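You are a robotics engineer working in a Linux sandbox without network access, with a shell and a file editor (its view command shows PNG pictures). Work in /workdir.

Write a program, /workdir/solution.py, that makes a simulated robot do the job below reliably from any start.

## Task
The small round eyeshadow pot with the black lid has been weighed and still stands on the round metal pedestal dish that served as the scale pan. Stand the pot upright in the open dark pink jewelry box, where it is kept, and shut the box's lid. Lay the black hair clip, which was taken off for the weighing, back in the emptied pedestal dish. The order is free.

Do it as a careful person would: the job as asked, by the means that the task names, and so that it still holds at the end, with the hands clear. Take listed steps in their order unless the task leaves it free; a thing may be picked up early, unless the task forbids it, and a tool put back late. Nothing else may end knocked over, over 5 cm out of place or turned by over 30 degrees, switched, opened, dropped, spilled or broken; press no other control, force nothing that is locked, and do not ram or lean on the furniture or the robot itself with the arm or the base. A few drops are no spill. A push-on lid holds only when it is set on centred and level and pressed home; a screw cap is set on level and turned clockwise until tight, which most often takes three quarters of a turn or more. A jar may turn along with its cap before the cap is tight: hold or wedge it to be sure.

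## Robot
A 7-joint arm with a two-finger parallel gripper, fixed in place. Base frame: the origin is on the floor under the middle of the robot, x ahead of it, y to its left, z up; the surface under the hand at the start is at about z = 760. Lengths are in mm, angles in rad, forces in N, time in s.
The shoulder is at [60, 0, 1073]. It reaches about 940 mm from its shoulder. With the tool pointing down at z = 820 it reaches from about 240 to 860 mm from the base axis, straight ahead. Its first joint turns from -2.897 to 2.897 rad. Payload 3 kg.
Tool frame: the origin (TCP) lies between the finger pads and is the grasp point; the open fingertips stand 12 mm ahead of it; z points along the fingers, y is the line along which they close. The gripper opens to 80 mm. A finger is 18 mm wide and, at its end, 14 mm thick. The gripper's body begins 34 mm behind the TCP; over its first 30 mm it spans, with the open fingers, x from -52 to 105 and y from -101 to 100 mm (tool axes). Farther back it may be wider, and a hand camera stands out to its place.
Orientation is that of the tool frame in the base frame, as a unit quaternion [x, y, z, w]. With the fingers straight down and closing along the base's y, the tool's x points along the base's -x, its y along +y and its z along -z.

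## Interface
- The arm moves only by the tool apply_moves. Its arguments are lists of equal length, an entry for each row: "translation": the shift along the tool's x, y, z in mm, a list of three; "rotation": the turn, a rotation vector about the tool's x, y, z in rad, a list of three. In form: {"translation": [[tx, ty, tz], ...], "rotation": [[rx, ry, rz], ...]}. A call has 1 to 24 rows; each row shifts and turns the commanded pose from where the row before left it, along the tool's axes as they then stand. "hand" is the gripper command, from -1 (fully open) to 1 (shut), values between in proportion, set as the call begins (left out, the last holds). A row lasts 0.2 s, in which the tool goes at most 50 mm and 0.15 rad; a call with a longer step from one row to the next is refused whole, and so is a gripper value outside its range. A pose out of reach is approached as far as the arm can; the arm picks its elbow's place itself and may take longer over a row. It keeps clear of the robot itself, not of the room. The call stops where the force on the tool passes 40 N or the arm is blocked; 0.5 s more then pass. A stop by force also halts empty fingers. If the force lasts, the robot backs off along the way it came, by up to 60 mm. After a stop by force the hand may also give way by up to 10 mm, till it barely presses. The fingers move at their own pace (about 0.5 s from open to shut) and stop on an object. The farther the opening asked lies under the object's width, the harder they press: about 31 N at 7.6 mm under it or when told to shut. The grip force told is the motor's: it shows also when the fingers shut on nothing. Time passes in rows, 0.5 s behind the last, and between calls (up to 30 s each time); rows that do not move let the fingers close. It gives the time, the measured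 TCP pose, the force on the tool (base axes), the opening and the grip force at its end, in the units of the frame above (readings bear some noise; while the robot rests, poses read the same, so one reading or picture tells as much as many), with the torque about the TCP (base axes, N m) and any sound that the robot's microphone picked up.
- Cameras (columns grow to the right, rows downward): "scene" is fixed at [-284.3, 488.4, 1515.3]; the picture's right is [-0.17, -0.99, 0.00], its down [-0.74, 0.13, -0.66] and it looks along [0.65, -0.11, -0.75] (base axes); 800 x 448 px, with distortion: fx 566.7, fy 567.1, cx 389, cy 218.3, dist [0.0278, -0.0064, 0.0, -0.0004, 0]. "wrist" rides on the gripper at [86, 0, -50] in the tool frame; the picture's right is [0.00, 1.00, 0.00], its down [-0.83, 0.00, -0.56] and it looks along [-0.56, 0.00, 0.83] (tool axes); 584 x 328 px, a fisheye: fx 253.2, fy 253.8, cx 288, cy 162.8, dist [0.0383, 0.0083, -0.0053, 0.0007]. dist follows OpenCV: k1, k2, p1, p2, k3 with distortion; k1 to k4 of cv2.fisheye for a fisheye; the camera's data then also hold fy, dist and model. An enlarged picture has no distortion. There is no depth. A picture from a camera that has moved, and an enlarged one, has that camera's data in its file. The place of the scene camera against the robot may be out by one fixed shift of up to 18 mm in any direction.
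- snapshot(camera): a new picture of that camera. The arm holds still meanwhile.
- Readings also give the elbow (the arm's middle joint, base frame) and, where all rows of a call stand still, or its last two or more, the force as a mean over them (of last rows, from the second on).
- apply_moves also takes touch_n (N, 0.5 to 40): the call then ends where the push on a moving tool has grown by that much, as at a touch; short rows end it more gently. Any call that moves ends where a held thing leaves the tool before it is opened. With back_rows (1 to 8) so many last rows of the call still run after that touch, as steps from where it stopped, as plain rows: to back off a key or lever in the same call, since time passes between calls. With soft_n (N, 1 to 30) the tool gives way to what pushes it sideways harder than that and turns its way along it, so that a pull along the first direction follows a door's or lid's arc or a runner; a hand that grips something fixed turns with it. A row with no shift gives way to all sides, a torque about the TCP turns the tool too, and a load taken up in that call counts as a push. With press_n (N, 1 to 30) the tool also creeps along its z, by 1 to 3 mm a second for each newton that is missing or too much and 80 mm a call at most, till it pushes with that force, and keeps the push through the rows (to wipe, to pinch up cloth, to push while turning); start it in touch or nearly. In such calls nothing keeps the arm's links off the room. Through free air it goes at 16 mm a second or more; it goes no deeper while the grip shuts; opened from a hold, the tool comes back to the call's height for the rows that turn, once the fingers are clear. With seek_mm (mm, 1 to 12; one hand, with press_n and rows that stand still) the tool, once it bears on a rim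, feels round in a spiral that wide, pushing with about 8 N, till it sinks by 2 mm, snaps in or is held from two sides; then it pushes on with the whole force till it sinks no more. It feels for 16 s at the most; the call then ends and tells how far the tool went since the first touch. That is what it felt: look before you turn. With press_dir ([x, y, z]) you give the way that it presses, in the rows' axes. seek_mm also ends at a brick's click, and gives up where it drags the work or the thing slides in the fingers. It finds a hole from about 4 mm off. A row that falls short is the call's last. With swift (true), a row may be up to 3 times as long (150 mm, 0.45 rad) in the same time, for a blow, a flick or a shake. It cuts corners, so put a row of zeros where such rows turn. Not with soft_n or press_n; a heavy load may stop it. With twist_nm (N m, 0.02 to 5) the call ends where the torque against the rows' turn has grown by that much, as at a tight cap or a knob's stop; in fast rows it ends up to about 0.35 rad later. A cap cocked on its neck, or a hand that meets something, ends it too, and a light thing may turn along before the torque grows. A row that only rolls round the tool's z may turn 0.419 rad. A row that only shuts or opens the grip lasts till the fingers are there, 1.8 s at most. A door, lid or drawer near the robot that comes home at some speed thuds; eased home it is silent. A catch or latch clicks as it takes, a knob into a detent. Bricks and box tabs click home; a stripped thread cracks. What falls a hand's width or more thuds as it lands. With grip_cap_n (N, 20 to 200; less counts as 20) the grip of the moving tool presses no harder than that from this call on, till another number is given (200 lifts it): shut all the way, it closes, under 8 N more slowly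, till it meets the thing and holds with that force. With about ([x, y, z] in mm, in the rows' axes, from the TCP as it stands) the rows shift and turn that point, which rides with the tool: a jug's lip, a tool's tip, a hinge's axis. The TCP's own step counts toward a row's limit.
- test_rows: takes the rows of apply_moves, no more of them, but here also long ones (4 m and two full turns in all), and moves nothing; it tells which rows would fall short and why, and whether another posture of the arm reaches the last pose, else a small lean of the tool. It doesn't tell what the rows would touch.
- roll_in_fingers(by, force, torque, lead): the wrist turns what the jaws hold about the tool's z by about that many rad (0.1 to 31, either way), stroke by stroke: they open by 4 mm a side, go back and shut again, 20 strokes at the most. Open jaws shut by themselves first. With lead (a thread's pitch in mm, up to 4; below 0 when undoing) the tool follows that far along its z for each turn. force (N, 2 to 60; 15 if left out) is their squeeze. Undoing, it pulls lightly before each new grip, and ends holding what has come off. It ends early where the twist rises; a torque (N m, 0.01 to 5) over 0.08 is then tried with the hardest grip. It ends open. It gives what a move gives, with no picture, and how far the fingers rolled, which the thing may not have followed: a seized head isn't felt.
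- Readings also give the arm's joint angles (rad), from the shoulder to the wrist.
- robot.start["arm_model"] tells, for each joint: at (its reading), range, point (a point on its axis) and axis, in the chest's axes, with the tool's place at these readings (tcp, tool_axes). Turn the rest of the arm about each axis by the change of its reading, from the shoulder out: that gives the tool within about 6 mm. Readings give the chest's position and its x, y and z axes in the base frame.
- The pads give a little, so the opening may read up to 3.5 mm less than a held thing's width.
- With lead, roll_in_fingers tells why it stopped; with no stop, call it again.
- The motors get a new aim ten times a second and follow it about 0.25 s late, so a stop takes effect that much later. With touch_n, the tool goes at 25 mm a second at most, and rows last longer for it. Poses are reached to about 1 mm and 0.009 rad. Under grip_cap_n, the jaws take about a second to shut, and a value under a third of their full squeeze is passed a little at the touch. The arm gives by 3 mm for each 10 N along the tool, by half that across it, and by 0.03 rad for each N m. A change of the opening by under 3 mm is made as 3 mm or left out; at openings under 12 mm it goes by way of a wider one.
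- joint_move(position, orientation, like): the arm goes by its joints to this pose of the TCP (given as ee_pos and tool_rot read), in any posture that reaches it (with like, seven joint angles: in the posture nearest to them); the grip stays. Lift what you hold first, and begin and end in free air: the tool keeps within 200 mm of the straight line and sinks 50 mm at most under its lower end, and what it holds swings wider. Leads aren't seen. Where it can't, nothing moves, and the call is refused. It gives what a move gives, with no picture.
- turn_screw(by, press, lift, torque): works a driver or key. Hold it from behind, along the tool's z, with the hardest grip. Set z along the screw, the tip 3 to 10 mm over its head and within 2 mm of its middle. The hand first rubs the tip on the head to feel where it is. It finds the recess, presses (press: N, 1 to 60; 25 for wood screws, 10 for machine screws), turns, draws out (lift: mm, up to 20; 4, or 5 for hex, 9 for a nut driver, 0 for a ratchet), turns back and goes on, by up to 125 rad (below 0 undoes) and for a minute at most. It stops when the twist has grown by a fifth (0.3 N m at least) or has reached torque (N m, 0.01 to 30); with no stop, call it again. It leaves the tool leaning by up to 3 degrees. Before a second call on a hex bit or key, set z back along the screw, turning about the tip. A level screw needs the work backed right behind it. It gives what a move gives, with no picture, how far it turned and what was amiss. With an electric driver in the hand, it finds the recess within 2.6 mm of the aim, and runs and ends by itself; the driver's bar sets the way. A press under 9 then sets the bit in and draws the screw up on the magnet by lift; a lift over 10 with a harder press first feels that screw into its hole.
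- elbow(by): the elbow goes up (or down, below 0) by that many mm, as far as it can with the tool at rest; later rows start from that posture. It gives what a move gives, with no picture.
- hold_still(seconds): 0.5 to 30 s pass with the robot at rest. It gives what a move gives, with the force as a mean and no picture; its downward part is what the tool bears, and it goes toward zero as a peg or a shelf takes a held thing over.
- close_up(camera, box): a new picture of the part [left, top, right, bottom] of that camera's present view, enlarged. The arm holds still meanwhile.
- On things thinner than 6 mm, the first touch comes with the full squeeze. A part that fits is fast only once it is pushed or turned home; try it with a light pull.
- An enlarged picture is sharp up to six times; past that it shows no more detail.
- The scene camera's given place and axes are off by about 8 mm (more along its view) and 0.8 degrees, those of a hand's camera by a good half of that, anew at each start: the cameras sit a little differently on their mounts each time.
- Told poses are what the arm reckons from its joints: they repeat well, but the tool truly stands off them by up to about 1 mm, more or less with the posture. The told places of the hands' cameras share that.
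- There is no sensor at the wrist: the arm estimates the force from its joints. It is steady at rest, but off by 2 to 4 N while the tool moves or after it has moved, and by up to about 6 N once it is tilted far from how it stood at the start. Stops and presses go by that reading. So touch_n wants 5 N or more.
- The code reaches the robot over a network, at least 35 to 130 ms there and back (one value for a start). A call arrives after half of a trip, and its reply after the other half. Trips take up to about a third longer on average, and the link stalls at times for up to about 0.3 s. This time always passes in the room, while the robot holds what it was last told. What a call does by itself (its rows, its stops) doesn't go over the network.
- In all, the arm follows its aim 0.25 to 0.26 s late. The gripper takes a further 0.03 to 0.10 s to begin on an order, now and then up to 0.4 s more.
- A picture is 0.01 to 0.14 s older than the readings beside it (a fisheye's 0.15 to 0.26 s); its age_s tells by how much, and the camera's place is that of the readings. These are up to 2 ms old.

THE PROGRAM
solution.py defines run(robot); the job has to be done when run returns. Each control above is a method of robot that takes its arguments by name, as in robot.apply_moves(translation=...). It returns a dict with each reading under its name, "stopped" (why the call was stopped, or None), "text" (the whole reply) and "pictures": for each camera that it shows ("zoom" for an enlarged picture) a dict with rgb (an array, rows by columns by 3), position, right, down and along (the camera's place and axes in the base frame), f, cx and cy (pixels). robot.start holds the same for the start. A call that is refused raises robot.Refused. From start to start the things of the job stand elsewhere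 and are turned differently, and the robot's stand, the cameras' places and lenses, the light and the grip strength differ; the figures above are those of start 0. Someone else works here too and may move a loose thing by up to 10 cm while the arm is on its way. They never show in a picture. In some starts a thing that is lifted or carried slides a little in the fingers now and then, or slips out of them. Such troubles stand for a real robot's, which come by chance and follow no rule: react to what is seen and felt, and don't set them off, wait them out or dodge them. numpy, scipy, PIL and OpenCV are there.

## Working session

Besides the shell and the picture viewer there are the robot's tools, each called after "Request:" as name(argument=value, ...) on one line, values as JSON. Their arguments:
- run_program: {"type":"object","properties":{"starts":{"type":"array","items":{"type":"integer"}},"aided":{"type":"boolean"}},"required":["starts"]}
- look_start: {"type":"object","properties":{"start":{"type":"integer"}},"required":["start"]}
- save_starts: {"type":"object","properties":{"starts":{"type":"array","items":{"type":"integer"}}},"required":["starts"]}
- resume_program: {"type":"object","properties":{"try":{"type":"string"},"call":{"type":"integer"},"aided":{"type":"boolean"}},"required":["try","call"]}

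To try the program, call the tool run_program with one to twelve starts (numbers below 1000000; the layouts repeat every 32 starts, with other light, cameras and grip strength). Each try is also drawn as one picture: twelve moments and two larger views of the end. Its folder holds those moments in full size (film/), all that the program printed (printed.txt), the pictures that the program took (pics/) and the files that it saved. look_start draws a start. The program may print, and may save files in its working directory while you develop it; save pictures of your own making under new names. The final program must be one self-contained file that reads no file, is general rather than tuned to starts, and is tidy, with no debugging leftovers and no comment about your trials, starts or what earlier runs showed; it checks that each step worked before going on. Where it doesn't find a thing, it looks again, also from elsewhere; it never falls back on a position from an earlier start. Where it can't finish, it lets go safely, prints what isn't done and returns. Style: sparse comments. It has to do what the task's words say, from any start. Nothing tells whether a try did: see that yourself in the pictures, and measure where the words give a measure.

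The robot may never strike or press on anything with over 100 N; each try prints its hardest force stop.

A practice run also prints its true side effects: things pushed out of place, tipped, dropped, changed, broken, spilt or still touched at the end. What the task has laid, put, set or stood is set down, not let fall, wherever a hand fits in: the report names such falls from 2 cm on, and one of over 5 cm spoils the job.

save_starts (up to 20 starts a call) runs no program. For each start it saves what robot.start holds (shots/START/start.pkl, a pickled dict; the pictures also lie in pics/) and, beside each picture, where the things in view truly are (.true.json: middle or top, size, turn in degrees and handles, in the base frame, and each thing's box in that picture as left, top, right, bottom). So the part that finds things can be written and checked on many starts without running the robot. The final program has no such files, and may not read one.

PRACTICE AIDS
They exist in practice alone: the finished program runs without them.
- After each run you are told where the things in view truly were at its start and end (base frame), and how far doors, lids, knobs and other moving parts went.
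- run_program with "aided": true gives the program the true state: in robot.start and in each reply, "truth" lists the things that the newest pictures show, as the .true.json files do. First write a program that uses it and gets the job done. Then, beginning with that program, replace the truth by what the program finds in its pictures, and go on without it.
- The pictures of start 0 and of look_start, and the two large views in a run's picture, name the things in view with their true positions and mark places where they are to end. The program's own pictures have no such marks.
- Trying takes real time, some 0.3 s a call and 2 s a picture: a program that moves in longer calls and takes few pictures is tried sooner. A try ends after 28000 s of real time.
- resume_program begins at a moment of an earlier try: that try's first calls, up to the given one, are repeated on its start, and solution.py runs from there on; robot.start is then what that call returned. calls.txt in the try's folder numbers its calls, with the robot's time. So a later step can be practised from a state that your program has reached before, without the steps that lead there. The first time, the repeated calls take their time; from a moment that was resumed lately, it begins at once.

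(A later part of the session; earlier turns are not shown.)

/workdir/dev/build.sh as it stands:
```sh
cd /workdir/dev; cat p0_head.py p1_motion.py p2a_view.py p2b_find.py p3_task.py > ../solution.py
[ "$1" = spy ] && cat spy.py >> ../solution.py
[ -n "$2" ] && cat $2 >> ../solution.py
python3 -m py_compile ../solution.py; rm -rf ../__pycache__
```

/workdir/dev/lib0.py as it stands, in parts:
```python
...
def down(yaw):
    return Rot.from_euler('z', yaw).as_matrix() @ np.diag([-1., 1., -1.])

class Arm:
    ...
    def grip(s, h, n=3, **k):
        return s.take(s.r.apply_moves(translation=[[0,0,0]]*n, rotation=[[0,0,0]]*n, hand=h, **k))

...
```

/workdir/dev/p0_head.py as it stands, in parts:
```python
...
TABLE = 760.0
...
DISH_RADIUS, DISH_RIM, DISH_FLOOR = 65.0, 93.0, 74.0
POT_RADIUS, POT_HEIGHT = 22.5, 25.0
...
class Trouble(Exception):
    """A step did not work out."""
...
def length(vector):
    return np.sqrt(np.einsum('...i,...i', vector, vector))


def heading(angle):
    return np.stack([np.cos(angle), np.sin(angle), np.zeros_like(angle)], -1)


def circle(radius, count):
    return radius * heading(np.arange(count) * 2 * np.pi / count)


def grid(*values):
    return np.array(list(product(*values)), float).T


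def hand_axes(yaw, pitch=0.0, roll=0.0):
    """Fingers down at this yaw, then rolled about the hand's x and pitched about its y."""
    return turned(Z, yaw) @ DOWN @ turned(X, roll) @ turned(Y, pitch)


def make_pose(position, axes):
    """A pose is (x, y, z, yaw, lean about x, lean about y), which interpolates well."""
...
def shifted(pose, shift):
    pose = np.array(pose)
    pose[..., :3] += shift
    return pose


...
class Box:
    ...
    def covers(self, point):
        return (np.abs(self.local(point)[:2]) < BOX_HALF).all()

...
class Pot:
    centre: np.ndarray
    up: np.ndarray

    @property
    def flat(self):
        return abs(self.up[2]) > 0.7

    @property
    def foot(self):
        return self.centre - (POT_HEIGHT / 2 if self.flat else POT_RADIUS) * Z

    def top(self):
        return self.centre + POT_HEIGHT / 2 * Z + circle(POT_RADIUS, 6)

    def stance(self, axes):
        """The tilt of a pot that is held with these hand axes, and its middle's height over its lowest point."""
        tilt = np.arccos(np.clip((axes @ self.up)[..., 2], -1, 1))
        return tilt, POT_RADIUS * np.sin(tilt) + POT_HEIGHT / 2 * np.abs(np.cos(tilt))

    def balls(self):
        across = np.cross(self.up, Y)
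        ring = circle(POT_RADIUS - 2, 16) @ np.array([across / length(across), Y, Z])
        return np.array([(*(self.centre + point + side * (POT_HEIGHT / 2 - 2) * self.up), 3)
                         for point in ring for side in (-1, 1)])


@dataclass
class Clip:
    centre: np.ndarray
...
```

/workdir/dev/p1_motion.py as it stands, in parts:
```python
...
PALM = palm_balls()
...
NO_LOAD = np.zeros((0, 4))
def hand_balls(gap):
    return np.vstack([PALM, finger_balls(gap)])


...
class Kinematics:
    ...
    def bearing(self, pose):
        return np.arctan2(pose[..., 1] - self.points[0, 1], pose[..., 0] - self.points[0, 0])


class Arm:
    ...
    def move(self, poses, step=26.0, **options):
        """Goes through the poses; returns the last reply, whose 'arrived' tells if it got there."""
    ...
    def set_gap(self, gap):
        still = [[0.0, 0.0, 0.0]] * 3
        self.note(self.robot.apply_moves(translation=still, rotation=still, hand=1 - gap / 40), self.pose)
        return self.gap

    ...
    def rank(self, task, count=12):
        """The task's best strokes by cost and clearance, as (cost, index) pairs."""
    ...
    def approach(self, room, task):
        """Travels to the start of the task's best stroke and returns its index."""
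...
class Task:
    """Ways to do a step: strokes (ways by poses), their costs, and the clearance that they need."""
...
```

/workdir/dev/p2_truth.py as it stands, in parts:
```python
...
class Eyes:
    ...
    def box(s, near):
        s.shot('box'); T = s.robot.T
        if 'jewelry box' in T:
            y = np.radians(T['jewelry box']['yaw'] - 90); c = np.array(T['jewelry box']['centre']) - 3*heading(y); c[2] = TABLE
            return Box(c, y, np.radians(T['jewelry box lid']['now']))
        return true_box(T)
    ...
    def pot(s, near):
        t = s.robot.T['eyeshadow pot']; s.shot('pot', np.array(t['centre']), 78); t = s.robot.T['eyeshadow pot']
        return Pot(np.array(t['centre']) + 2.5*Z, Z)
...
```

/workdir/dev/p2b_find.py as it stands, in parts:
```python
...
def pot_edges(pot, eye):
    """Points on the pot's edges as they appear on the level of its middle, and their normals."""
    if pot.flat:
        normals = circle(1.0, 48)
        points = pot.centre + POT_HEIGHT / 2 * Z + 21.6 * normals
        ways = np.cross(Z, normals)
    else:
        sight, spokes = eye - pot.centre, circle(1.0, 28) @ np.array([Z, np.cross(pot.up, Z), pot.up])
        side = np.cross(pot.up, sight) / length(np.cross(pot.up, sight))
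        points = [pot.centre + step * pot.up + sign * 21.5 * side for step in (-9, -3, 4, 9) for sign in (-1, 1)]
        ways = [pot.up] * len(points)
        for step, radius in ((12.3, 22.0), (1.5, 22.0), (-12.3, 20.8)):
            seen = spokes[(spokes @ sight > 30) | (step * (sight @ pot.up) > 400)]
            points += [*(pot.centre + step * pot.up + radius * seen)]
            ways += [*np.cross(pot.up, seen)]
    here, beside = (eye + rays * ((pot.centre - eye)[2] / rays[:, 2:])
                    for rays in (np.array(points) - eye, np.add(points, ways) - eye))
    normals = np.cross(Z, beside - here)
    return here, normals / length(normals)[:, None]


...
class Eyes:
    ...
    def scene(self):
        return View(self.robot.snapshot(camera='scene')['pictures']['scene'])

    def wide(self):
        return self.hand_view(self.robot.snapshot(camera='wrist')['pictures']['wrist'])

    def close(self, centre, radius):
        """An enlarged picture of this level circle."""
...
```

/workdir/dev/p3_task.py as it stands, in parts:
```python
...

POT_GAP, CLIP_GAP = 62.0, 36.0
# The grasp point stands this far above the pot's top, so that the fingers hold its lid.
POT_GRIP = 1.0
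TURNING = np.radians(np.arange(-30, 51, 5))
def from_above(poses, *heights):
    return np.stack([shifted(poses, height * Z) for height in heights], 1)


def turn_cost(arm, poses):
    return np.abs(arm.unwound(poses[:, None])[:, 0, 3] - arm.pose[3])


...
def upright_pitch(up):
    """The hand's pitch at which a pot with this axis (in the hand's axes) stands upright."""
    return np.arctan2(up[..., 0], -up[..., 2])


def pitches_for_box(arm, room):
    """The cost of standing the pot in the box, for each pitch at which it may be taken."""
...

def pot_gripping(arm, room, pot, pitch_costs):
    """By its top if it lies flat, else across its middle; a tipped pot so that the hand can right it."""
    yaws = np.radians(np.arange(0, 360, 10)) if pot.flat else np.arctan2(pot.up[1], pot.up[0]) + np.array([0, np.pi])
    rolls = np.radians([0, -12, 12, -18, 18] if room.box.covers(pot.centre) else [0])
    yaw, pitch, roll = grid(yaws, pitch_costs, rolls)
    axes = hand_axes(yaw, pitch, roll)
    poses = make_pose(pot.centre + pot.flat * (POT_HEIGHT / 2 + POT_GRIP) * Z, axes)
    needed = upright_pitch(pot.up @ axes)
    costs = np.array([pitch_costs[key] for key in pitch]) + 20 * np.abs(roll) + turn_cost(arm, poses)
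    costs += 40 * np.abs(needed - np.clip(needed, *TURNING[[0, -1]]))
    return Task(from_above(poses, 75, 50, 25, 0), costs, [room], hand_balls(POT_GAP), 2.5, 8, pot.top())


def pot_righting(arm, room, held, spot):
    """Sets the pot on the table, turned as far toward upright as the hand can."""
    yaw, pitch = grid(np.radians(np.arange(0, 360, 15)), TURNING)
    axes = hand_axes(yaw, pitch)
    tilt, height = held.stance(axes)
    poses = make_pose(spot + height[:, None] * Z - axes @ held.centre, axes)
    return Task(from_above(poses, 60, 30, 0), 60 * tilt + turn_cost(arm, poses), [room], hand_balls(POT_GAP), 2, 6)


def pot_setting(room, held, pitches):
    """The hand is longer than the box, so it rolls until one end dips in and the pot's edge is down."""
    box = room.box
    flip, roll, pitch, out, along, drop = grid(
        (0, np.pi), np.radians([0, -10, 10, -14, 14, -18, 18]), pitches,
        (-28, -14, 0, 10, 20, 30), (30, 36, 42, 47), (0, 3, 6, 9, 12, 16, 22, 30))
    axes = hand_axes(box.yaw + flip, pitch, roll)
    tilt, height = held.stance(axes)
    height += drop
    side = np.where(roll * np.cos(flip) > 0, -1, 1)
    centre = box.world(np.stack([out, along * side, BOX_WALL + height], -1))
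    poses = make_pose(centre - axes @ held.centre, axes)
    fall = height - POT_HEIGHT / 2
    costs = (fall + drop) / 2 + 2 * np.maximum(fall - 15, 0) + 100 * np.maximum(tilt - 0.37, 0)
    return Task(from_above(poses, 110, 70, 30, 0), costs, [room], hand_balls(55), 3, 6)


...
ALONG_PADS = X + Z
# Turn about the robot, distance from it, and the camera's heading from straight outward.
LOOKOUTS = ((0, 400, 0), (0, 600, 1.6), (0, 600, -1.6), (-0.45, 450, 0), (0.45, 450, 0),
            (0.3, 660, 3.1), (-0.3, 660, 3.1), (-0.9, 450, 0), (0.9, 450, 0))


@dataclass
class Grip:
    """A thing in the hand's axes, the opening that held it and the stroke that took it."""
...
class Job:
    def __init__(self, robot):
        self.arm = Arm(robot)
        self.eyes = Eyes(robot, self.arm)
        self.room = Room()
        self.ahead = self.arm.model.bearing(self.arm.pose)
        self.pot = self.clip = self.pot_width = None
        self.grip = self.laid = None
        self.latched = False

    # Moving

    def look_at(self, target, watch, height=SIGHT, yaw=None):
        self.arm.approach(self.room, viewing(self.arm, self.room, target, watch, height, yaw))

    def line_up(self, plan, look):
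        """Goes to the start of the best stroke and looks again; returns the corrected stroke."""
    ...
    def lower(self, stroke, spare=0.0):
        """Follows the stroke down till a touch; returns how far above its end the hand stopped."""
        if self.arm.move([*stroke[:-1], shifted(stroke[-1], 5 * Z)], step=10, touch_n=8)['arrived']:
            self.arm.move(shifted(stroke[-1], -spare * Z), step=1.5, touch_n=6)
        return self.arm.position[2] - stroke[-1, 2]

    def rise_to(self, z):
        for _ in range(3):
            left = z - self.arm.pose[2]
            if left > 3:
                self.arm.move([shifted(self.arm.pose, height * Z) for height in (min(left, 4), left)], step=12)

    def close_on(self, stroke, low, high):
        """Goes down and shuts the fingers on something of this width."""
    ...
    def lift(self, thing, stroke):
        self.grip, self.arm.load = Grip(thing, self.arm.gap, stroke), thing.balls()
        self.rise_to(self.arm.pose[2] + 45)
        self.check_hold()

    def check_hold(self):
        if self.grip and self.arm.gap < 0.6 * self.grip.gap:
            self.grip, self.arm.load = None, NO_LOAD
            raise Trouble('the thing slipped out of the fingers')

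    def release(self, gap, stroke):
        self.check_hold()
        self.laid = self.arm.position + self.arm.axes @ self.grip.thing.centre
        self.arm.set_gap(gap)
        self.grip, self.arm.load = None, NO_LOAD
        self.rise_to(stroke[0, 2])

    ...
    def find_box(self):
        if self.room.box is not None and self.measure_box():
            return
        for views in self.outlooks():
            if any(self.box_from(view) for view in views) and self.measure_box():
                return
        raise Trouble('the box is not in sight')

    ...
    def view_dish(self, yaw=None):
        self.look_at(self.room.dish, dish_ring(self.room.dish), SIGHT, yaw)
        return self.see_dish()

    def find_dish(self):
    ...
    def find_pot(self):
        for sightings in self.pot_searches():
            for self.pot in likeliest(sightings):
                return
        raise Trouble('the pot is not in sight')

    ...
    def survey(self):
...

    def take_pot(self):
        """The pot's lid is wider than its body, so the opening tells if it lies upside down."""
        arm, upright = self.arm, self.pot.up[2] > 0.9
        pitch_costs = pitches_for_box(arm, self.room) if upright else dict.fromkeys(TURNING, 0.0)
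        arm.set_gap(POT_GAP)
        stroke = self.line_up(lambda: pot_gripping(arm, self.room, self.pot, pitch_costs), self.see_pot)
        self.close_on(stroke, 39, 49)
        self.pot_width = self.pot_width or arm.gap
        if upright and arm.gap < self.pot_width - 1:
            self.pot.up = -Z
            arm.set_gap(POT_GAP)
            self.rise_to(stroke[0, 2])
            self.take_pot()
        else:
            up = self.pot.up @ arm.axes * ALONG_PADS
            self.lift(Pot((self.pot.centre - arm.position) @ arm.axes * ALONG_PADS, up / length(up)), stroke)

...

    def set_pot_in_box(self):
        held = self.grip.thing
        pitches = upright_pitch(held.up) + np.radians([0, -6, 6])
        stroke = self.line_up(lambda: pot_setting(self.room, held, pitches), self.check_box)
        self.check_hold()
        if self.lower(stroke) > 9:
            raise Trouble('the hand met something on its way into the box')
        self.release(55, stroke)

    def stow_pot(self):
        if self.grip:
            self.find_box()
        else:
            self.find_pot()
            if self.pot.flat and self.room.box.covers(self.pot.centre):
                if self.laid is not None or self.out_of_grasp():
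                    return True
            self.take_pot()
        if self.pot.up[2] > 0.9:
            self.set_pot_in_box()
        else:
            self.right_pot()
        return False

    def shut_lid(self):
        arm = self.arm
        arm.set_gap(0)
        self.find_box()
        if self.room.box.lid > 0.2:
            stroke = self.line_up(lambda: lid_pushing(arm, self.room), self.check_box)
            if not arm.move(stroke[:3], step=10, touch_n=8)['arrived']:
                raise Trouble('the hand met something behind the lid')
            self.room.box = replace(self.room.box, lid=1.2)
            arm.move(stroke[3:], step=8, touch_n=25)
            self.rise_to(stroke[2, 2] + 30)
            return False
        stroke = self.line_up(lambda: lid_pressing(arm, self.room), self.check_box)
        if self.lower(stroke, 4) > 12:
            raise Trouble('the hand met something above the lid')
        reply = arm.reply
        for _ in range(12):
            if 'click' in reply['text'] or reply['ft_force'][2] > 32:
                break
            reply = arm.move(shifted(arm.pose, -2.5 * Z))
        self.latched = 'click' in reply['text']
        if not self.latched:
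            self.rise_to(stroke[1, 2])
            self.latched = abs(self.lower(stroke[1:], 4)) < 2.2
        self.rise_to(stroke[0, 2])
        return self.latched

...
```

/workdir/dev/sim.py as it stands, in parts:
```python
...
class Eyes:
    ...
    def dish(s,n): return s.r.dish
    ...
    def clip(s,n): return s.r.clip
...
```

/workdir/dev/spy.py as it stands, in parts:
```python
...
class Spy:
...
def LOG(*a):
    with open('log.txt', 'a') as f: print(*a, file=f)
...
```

View /workdir/dev/g.png

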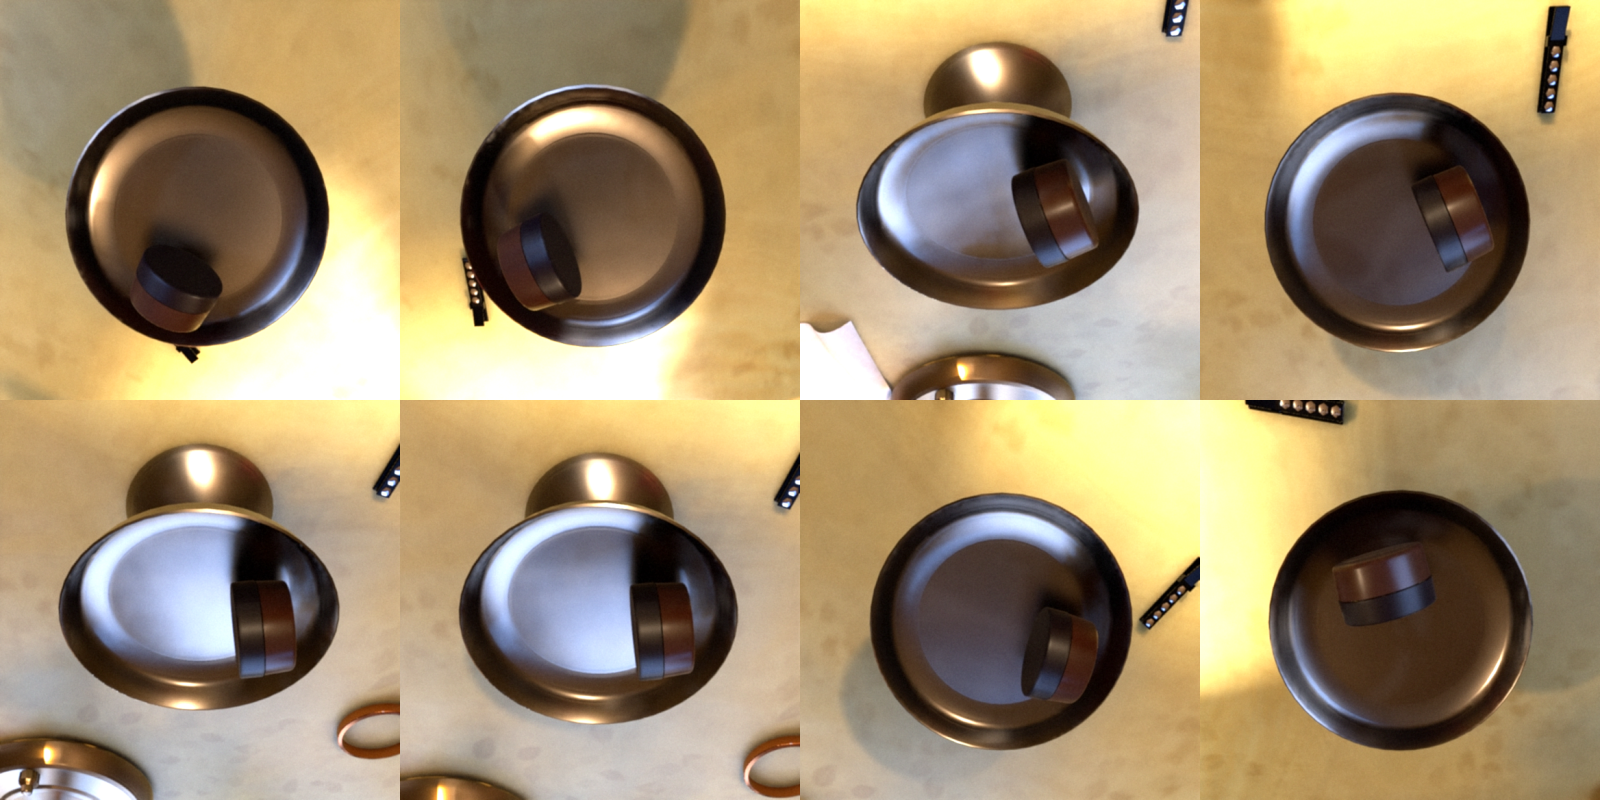

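```bash
cd /workdir/dev && python3 - <<'EOF'
s=open('p0_head.py').read()
old=s[s.index("    @property\n    def flat"):s.index("@dataclass\nclass Clip")]
new='''    @property
    def level(self):
        return abs(self.up[2]) > 0.98

    def ring(self, radius, count):
        """Points round the pot's axis, from its middle."""
        across = Y if self.level else np.cross(Z, self.up)
        first = np.cross(self.up, across) / length(np.cross(self.up, across))
        return circle(radius, count) @ np.array([first, np.cross(self.up, first), self.up])

    def top(self):
        return self.centre + POT_HEIGHT / 2 * Z + circle(POT_RADIUS, 6)

    def balls(self):
        return np.array([(*(self.centre + point + side * (POT_HEIGHT / 2 - 2) * self.up), 3)
                         for point in self.ring(POT_RADIUS - 2, 16) for side in (-1, 1)])


def stance(up):
    """The tilt of a pot with this axis, and its middle's height over its lowest point."""
    tilt = np.arccos(np.clip(up[..., 2], -1, 1))
    return tilt, POT_RADIUS * np.sin(tilt) + POT_HEIGHT / 2 * np.abs(np.cos(tilt))


'''
s=s.replace(old,new)
open('p0_head.py','w').write(s)

s=open('p3_task.py').read()
old=s[s.index("def pot_gripping("):s.index("def pot_setting(")]
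new='''def pot_gripping(arm, room, pot, pitch_costs):
    """By its top if it is level; a tipped pot across its axis, so that the hand can right it."""
    lean = length(pot.up[:2])
    yaws = np.arange(0, 360, 10) if pot.level else np.degrees(np.arctan2(pot.up[1], pot.up[0])) + (0, 180)
    rolls = (0, -12, 12, -18, 18) if room.box.covers(pot.centre) else (0,)
    yaw, pitch, roll, rise = grid(np.radians(yaws), pitch_costs, np.radians(rolls), (0,) if pot.level else (0, 4, 7))
    axes = hand_axes(yaw, pitch, roll)
    poses = make_pose(pot.centre + (POT_HEIGHT / 2 + POT_GRIP) * pot.up[2] * pot.up + lean * rise[:, None] * Z, axes)
    needed = upright_pitch(pot.up @ axes)
    costs = np.array([pitch_costs[key] for key in pitch]) + 20 * np.abs(roll) + rise / 3 + turn_cost(arm, poses)
    costs += 25 * np.abs(needed - np.clip(needed, *TURNING[[0, -1]]))
    return Task(from_above(poses, 75, 50, 25, 0), costs, [room], hand_balls(POT_GAP), 1.5, 8, pot.top())


def pot_righting(arm, room, held):
    """Sets the pot in the middle of the dish, turned as far toward upright as the hand can."""
    yaw, pitch = grid(np.radians(np.arange(0, 360, 15)), TURNING)
    axes = hand_axes(yaw, pitch)
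    tilt, height = stance(axes @ held.up)
    poses = make_pose(room.dish + (DISH_FLOOR + height[:, None]) * Z - axes @ held.centre, axes)
    return Task(from_above(poses, 60, 30, 0), 40 * tilt + turn_cost(arm, poses), [room], hand_balls(POT_GAP), 2, 6)


'''
s=s.replace(old,new)
s=s.replace("tilt, height = held.stance(axes)","tilt, height = stance(axes @ held.up)")
s=s.replace("POT_GAP, CLIP_GAP = 62.0, 36.0","POT_GAP, CLIP_GAP = 59.0, 36.0")
old=s[s.index("    def take_pot(self"):s.index("    def set_pot_in_box(")]
new='''    def direct_pitches(self):
        """The pitches and their costs if the pot can be taken so that it goes straight into the box."""
        if self.pot.level and self.pot.up[2] > 0:
            costs = pitches_for_box(self.arm, self.room)
            if self.arm.rank(pot_gripping(self.arm, self.room, self.pot, costs), count=1):
                return costs
        return None

    def take_pot(self):
        """The pot's lid is wider than its body, so the opening tells if it stands upside down."""
        arm, direct = self.arm, self.direct_pitches()
        pitch_costs = direct or dict(zip(TURNING, 4 * np.abs(TURNING)))
        arm.set_gap(POT_GAP)
        stroke = self.line_up(lambda: pot_gripping(arm, self.room, self.pot, pitch_costs), self.see_pot)
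        self.close_on(stroke, 39, 49)
        self.pot_width = self.pot_width or arm.gap
        if direct and arm.gap < self.pot_width - 1:
            self.pot.up = -Z
            arm.set_gap(POT_GAP)
            self.rise_to(stroke[0, 2])
            self.take_pot()
        else:
            self.bound_for_box = bool(direct)
            up = self.pot.up @ arm.axes * ALONG_PADS
            self.lift(Pot((self.pot.centre - arm.position) @ arm.axes * ALONG_PADS, up / length(up)), stroke)

    def right_pot(self):
        task = pot_righting(self.arm, self.room, self.grip.thing)
        stroke = task.strokes[self.arm.approach(self.room, task)]
        self.check_hold()
        if self.lower(stroke, 2) > 12:
            raise Trouble('the hand met something while it set the pot down')
        self.release(POT_GAP, stroke)

'''
s=s.replace(old,new)
old=s[s.index("    def stow_pot(self"):s.index("    def shut_lid(")]
new='''    def stow_pot(self):
        if self.grip:
            self.find_box()
            self.find_dish()
        else:
            self.find_pot()
            if self.pot.level and self.room.box.covers(self.pot.centre):
                if self.laid is not None or not self.direct_pitches():
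                    return True
            self.take_pot()
        if self.bound_for_box:
            self.set_pot_in_box()
        else:
            self.right_pot()
        return False

'''
s=s.replace(old,new)
s=s.replace("        self.latched = False\n\n    # Moving","        self.bound_for_box = self.latched = False\n\n    # Moving")
s=s.replace('''LOOKOUTS = ((0, 400, 0), (0, 600, 1.6), (0, 600, -1.6), (-0.45, 450, 0), (0.45, 450, 0),
            (0.3, 660, 3.1), (-0.3, 660, 3.1), (-0.9, 450, 0), (0.9, 450, 0))''','''LOOKOUTS = ((0, 450, 0), (0, 600, 1.6), (0, 600, -1.6), (-0.4, 500, 0), (0.4, 500, 0),
            (-0.7, 560, -1.0), (0.7, 560, 1.0))''')
open('p3_task.py','w').write(s)
s=open('p2b_find.py').read()
s=s.replace("    if pot.flat:","    if pot.level:")
open('p2b_find.py','w').write(s)
EOF
cat > x_drop.py <<'EOF'
def true_pot(j):
    T = SPY.T; p = T['eyeshadow pot']; c = np.array(p['centre'], float); l = np.array(T['eyeshadow pot lid']['centre'], float)
    t = np.radians(p['tilt']); d = (l - c) * [1, 1, 0]
    up = np.cos(t) * Z + np.sin(t) * d / max(length(d), 1e-6)
    if abs(up[2]) > .98: up = np.sign(up[2]) * Z
    return Pot(c + 2 * up, up)
def refresh(j):
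    SPY.T.pop('eyeshadow pot', None); SPY.T.pop('eyeshadow pot lid', None)
    for _ in range(3):
        j.find_dish()
        if 'eyeshadow pot' in SPY.T and 'eyeshadow pot lid' in SPY.T: break
        j.eyes.wide(); j.eyes.scene()
        if 'eyeshadow pot' in SPY.T and 'eyeshadow pot lid' in SPY.T: break
        j.arm.shunned.append(j.arm.goal)
    j.arm.shunned = []
    j.pot = true_pot(j); LOG('TRUE', SPY.T['eyeshadow pot']['tilt'], j.pot, 'r', length((j.pot.centre - j.room.dish)[:2]).round())
def keep(j, tag, view):
    pickle.dump(dict(pics=[view.picture], T=dict(SPY.T), pos=j.arm.position, axes=j.arm.axes, gap=j.arm.gap, load=j.arm.load, mount=j.eyes.mount, pot=(j.pot.centre, j.pot.up), dish=j.room.dish), open(f'd{tag}.pkl', 'wb'))
def photos(j, k):
    c = j.pot.centre; a = j.arm.model.bearing(c)
    if c[2] > 830:
        for i, yaw in enumerate((-1.2, 0.2, 1.6)): keep(j, f'{k}_dish{i}', j.view_dish(a + yaw)[0])
    else:
        keep(j, f'{k}_wide', j.eyes.wide()); keep(j, f'{k}_scene', j.eyes.scene())
        for i, yaw in enumerate((-0.8, 0.8)):
            j.look_at(c, j.pot.top(), 190, a + yaw); keep(j, f'{k}_table{i}', j.eyes.close(c, 55))
Eyes.hand_view = _hv
def run(robot):
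    global SPY
    SPY = Spy(robot); j = Job(SPY); j.survey(); arm = j.arm; g = np.random.default_rng(int(arm.joints[0] * 1e4) % 1000 + 7)
    j.see_pot = lambda: keep(j, f'{SPY.n:03d}_near', j.eyes.close(j.pot.centre, 55))
    refresh(j)
    for k in range(7):
        for _ in range(4):
            j.take_pot()
            if j.bound_for_box: break
            j.right_pot(); refresh(j)
        ang = arm.model.bearing(j.room.dish) + g.uniform(-1.9, 1.9); r = g.uniform(22, 62)
        start = np.r_[j.room.dish[:2], TABLE + DISH_FLOOR + 26 + g.uniform(30, 60), arm.pose[3:]]
        if arm.position[2] < 850: arm.approach(j.room, Task(shifted(start, 20 * Z)[None, None], np.zeros(1), [j.room], PALM, 0, 1))
        arm.move([shifted(start, r * heading(ang))])
        arm.move([shifted(arm.pose, 10 * heading(ang)), ], step=5, hand=-.6); arm.set_gap(64)
        j.grip, arm.load = None, NO_LOAD; SPY.hold_still(seconds=2); LOG('DROP', k, r)
        refresh(j); photos(j, k)
EOF
cd .. && bash dev/build.sh spy x_drop.py
```

```text
(no output)
```

Request:
run_program(starts=[134,105,109], aided=true)

```text
start 134: the program crashed; ended at 51 s after 27 calls; force stops 0; side effects: none; picture: runs/020_start134/film.png
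truly, at the start (base frame, mm): eyeshadow pot middle [415.0, 472.0, 844.0], turned -45.0 degrees; case top [51.0, 639.0, 765.0], turned 179.0 degrees; jewelry box lid middle [50.0, 552.0, 910.0], turned to 100.0 degrees (shut 0.0, open 100.0); hair clip middle [315.0, 529.0, 764.0], turned 22.0 degrees; clip stand top [415.0, 472.0, 834.0], turned -45.0 degrees; eyeshadow pot lid middle [415.0, 472.0, 854.0], turned -45.0 degrees; pedestal dish middle [415.0, 472.0, 807.0], turned -45.0 degrees; black hair clip arm middle [315.0, 529.0, 766.0], turned to -0.0 degrees (shut 0.0, open 24.0)
truly, at the end (base frame, mm): eyeshadow pot middle [417.0, 472.0, 844.0], turned -48.0 degrees; case top [51.0, 639.0, 765.0], turned 179.0 degrees; jewelry box lid middle [50.0, 552.0, 910.0], turned to 100.0 degrees (shut 0.0, open 100.0); hair clip middle [315.0, 529.0, 764.0], turned 22.0 degrees; clip stand top [415.0, 472.0, 834.0], turned -45.0 degrees; eyeshadow pot lid middle [417.0, 472.0, 854.0], turned -48.0 degrees; pedestal dish middle [415.0, 472.0, 807.0], turned -45.0 degrees; black hair clip arm middle [315.0, 529.0, 766.0], turned to -0.0 degrees (shut 0.0, open 24.0); bangle middle [478.0, 719.0, 765.0], turned -45.0 degrees; swatch card middle [724.0, 287.0, 760.0], turned -39.0 degrees; jewelry box middle [51.0, 642.0, 802.0], turned 179.0 degrees; gold hair clip arm middle [622.0, 835.0, 766.0], turned to -0.0 degrees (shut 0.0, open 24.0); hair clip middle [622.0, 835.0, 764.0], turned -45.0 degrees
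truly, parts that move: jewelry box lid turns from 0 (shut) to 100 (open) degrees: 100 at the start, 100 to 100 on the way, 100 at the end; black hair clip arm turns from 0 (shut) to 24 (open) degrees: -0 at the start, -0 to -0 on the way, -0 at the end; mirror light knob turns from 0 (shut) to 120 (open) degrees: 0 at the start, 0 to 0 on the way, 0 at the end; gold hair clip arm turns from 0 (shut) to 24 (open) degrees: -0 at the start, -0 to -0 on the way, -0 at the end
Traceback (most recent call last):
  File "solution.py", line 1513, in run
    j.take_pot()
    ~~~~~~~~~~^^
  File "solution.py", line 1309, in take_pot
    self.lift(Pot((self.pot.centre - arm.position) @ arm.axes * ALONG_PADS, up / length(up)), stroke)
    ~~~~~~~~~^^^^^^^^^^^^^^^^^^^^^^^^^^^^^^^^^^^^^^^^^^^^^^^^^^^^^^^^^^^^^^^^^^^^^^^^^^^^^^^^^^^^^^^^
  File "solution.py", line 1097, in lift
    self.check_hold()
    ~~~~~~~~~~~~~~~^^
  File "solution.py", line 1102, in check_hold
    raise Trouble('the thing slipped out of the fingers')
<run_path>.Trouble: the thing slipped out of the fingers

start 105: the program ran to its end; ended at 370 s after 212 calls; force stops 0; side effects: cream pot was dropped, not set down; eyeshadow pot was let fall 5 cm into its place; picture: runs/020_start105/film.png
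truly, at the start (base frame, mm): eyeshadow pot middle [573.0, 40.0, 844.0], turned -90.0 degrees; case top [448.0, 412.0, 765.0], turned -94.0 degrees; jewelry box lid middle [534.0, 405.0, 910.0], turned to 100.0 degrees (shut 0.0, open 100.0); hair clip middle [457.0, 201.0, 764.0], turned 114.0 degrees; clip stand top [573.0, 40.0, 834.0], turned -90.0 degrees; eyeshadow pot lid middle [573.0, 40.0, 854.0], turned -90.0 degrees; black hair clip arm middle [457.0, 201.0, 766.0], turned to -0.0 degrees (shut 0.0, open 24.0); pedestal dish middle [573.0, 40.0, 807.0], turned -90.0 degrees; jewelry box middle [445.0, 412.0, 802.0], turned -94.0 degrees
truly, at the end (base frame, mm): eyeshadow pot middle [583.0, 48.0, 844.0], turned -162.0 degrees; case top [448.0, 412.0, 765.0], turned -94.0 degrees; jewelry box lid middle [534.0, 405.0, 910.0], turned to 100.0 degrees (shut 0.0, open 100.0); hair clip middle [457.0, 201.0, 764.0], turned 114.0 degrees; clip stand top [574.0, 41.0, 834.0], turned -90.0 degrees; eyeshadow pot lid middle [583.0, 48.0, 854.0], turned -162.0 degrees; pedestal dish middle [574.0, 41.0, 807.0], turned -90.0 degrees; black hair clip arm middle [457.0, 201.0, 766.0], turned to -0.0 degrees (shut 0.0, open 24.0); mirror head middle [878.0, -116.0, 1088.0], turned to -0.0 degrees (shut 0.0, open 180.0); bangle middle [793.0, 170.0, 765.0], turned -90.0 degrees; mirror light knob middle [812.0, -121.0, 790.0], turned to 0.0 degrees (shut 0.0, open 120.0); makeup mirror middle [878.0, -116.0, 929.0], turned -90.0 degrees; paper tissue middle [767.0, -217.0, 762.0], its own corners [[709.0, -152.0, 762.0], [681.0, -241.0, 760.0], [824.0, -286.0, 760.0], [852.0, -190.0, 760.0]], 100% lying open
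truly, parts that move: jewelry box lid turns from 0 (shut) to 100 (open) degrees: 100 at the start, 100 to 100 on the way, 100 at the end; black hair clip arm turns from 0 (shut) to 24 (open) degrees: -0 at the start, -0 to -0 on the way, -0 at the end; mirror head turns from 0 (shut) to 180 (open) degrees: -0 at the start, -0 to -0 on the way, -0 at the end; mirror light knob turns from 0 (shut) to 120 (open) degrees: 0 at the start, 0 to 0 on the way, 0 at the end; gold hair clip arm turns from 0 (shut) to 24 (open) degrees: -0 at the start, -0 to -0 on the way, -0 at the end

start 109: the program crashed; ended at 80 s after 45 calls; force stops 0; side effects: none; picture: runs/020_start109/film.png
truly, at the start (base frame, mm): eyeshadow pot middle [421.0, 414.0, 844.0], turned -45.0 degrees; jewelry box lid middle [43.0, 632.0, 910.0], turned to 100.0 degrees (shut 0.0, open 100.0); hair clip middle [282.0, 391.0, 764.0], turned 40.0 degrees; clip stand top [421.0, 414.0, 834.0], turned -45.0 degrees; eyeshadow pot lid middle [421.0, 414.0, 854.0], turned -45.0 degrees; pedestal dish middle [421.0, 414.0, 807.0], turned -45.0 degrees; mirror head middle [738.0, 574.0, 1088.0], turned to -0.0 degrees (shut 0.0, open 180.0); black hair clip arm middle [282.0, 391.0, 766.0], turned to -0.0 degrees (shut 0.0, open 24.0); swatch card middle [725.0, 287.0, 760.0], turned -39.0 degrees
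truly, at the end (base frame, mm): eyeshadow pot middle [426.0, 414.0, 844.0], turned -18.0 degrees; jewelry box lid middle [43.0, 632.0, 910.0], turned to 100.0 degrees (shut 0.0, open 100.0); hair clip middle [282.0, 391.0, 764.0], turned 40.0 degrees; clip stand top [421.0, 414.0, 834.0], turned -45.0 degrees; eyeshadow pot lid middle [426.0, 414.0, 854.0], turned -18.0 degrees; pedestal dish middle [421.0, 414.0, 807.0], turned -45.0 degrees; black hair clip arm middle [282.0, 391.0, 766.0], turned to -0.0 degrees (shut 0.0, open 24.0); bangle middle [484.0, 661.0, 765.0], turned -45.0 degrees; mirror light knob middle [695.0, 524.0, 790.0], turned to 0.0 degrees (shut 0.0, open 120.0); paper tissue middle [731.0, 425.0, 762.0], its own corners [[644.0, 429.0, 762.0], [688.0, 346.0, 760.0], [820.0, 416.0, 760.0], [772.0, 503.0, 760.0]], 100% lying open; swatch card middle [725.0, 287.0, 760.0], turned -39.0 degrees; makeup mirror middle [738.0, 574.0, 929.0], turned -45.0 degrees; mirror head middle [738.0, 574.0, 1088.0], turned to -0.0 degrees (shut 0.0, open 180.0); jewelry box middle [132.0, 639.0, 802.0], turned 95.0 degrees; palette lid middle [820.0, 233.0, 771.0], turned to -0.0 degrees (shut 0.0, open 135.0); eyeshadow palette middle [820.0, 233.0, 764.0], turned 10.0 degrees
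truly, parts that move: jewelry box lid turns from 0 (shut) to 100 (open) degrees: 100 at the start, 100 to 100 on the way, 100 at the end; mirror head turns from 0 (shut) to 180 (open) degrees: -0 at the start, -0 to -0 on the way, -0 at the end; black hair clip arm turns from 0 (shut) to 24 (open) degrees: -0 at the start, -0 to -0 on the way, -0 at the end; mirror light knob turns from 0 (shut) to 120 (open) degrees: 0 at the start, 0 to 0 on the way, 0 at the end; palette lid turns from 0 (shut) to 135 (open) degrees: -0 at the start, -0 to -0 on the way, -0 at the end
Traceback (most recent call last):
  File "solution.py", line 1513, in run
    j.take_pot()
    ~~~~~~~~~~^^
  File "solution.py", line 1309, in take_pot
    self.lift(Pot((self.pot.centre - arm.position) @ arm.axes * ALONG_PADS, up / length(up)), stroke)
    ~~~~~~~~~^^^^^^^^^^^^^^^^^^^^^^^^^^^^^^^^^^^^^^^^^^^^^^^^^^^^^^^^^^^^^^^^^^^^^^^^^^^^^^^^^^^^^^^^
  File "solution.py", line 1097, in lift
    self.check_hold()
    ~~~~~~~~~~~~~~~^^
  File "solution.py", line 1102, in check_hold
    raise Trouble('the thing slipped out of the fingers')
<run_path>.Trouble: the thing slipped out of the fingers
```

```bash
cd /workdir && grep -h "TRUE\|DROP\|TROUBLE\|close_on\|heard" runs/020_start105/log.txt runs/020_start109/log.txt | cut -c1-170; cd dev && python3 - <<'EOF'
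s=open('x_drop.py').read()
old=s[s.index("    for k in range(7):"):]
new='''    for k in range(7):
      try:
        for _ in range(4):
            j.take_pot()
            if j.bound_for_box: break
            j.right_pot(); refresh(j)
        ang = arm.model.bearing(j.room.dish) + g.uniform(-1.9, 1.9); r = g.uniform(30, 66)
        start = np.r_[j.room.dish[:2], TABLE + DISH_FLOOR + 26 + g.uniform(35, 65), arm.pose[3:]]
        if arm.position[2] < 850: arm.approach(j.room, Task(shifted(start, 20 * Z)[None, None], np.zeros(1), [j.room], PALM, 0, 1))
        arm.move([shifted(start, (r - 25) * heading(ang))])
        arm.move([shifted(arm.pose, 60 * heading(ang)), ], step=20, hand=-.6); arm.set_gap(64)
        j.grip, arm.load = None, NO_LOAD; SPY.hold_still(seconds=2); LOG('DROP', k, r)
      except Trouble as e:
        LOG('TROUBLE', e); j.rise_to(TABLE + 170); arm.set_gap(64); j.grip, arm.load = None, NO_LOAD
      refresh(j); photos(j, k)
'''
open('x_drop.py','w').write(s.replace(old,new))
EOF
cd .. && bash dev/build.sh spy x_drop.py
```

```text
TRUE 0 Pot(centre=array([573.,  40., 846.]), up=array([0., 0., 1.])) r 0.0
[24 t39] close_on 43.9
DROP 0 44.5774292444018
TRUE 86 Pot(centre=array([587.70158784,  58.48518582, 856.13951295]), up=array([-0.64920608, -0.75740709,  0.06975647])) r 24.0
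[44 t74] close_on 44.2
TRUE 0 Pot(centre=array([573.,  41., 846.]), up=array([0., 0., 1.])) r 1.0
[58 t100] close_on 44.2
DROP 1 54.06050270440252
TRUE 86 Pot(centre=array([575.        ,  68.0048719 , 856.13951295]), up=array([ 0.        , -0.99756405,  0.06975647])) r 28.0
[77 t132] close_on 43.9
TRUE 0 Pot(centre=array([574.,  42., 846.]), up=array([0., 0., 1.])) r 2.0
[91 t158] close_on 43.7
DROP 2 27.986202630025144
TRUE 0 Pot(centre=array([578.,  66., 846.]), up=array([0., 0., 1.])) r 26.0
[111 t191] close_on 43.9
DROP 3 56.03558164690455
TRUE 86 Pot(centre=array([592.94258422,  17.69186525, 856.13951295]), up=array([-0.52870789,  0.84593262,  0.06975647])) r 30.0
[131 t228] close_on 43.9
TRUE 0 Pot(centre=array([573.,  39., 846.]), up=array([0., 0., 1.])) r 1.0
[145 t253] close_on 44.4
DROP 4 41.191948017906526
TRUE 0 Pot(centre=array([593.,  39., 846.]), up=array([0., 0., 1.])) r 20.0
[164 t284] close_on 43.9
DROP 5 53.73093978518979
TRUE 86 Pot(centre=array([573.6309149 ,  68.10725529, 856.13951295]), up=array([ 0.31545745, -0.94637235,  0.06975647])) r 28.0
[184 t320] close_on 44.2
TRUE 0 Pot(centre=array([573.,  42., 846.]), up=array([0., 0., 1.])) r 2.0
[198 t346] close_on 44.2
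DROP 6 51.967254343494304
TRUE 0 Pot(centre=array([583.,  48., 846.]), up=array([0., 0., 1.])) r 12.0
TRUE 0 Pot(centre=array([421., 414., 846.]), up=array([0., 0., 1.])) r 0.0
[25 t43] close_on 44.1
DROP 0 52.65910977287288
TRUE 86 Pot(centre=array([452.0048719 , 418.        , 856.13951295]), up=array([-0.99756405,  0.        ,  0.06975647])) r 31.0
[44 t78] close_on 43.9
```

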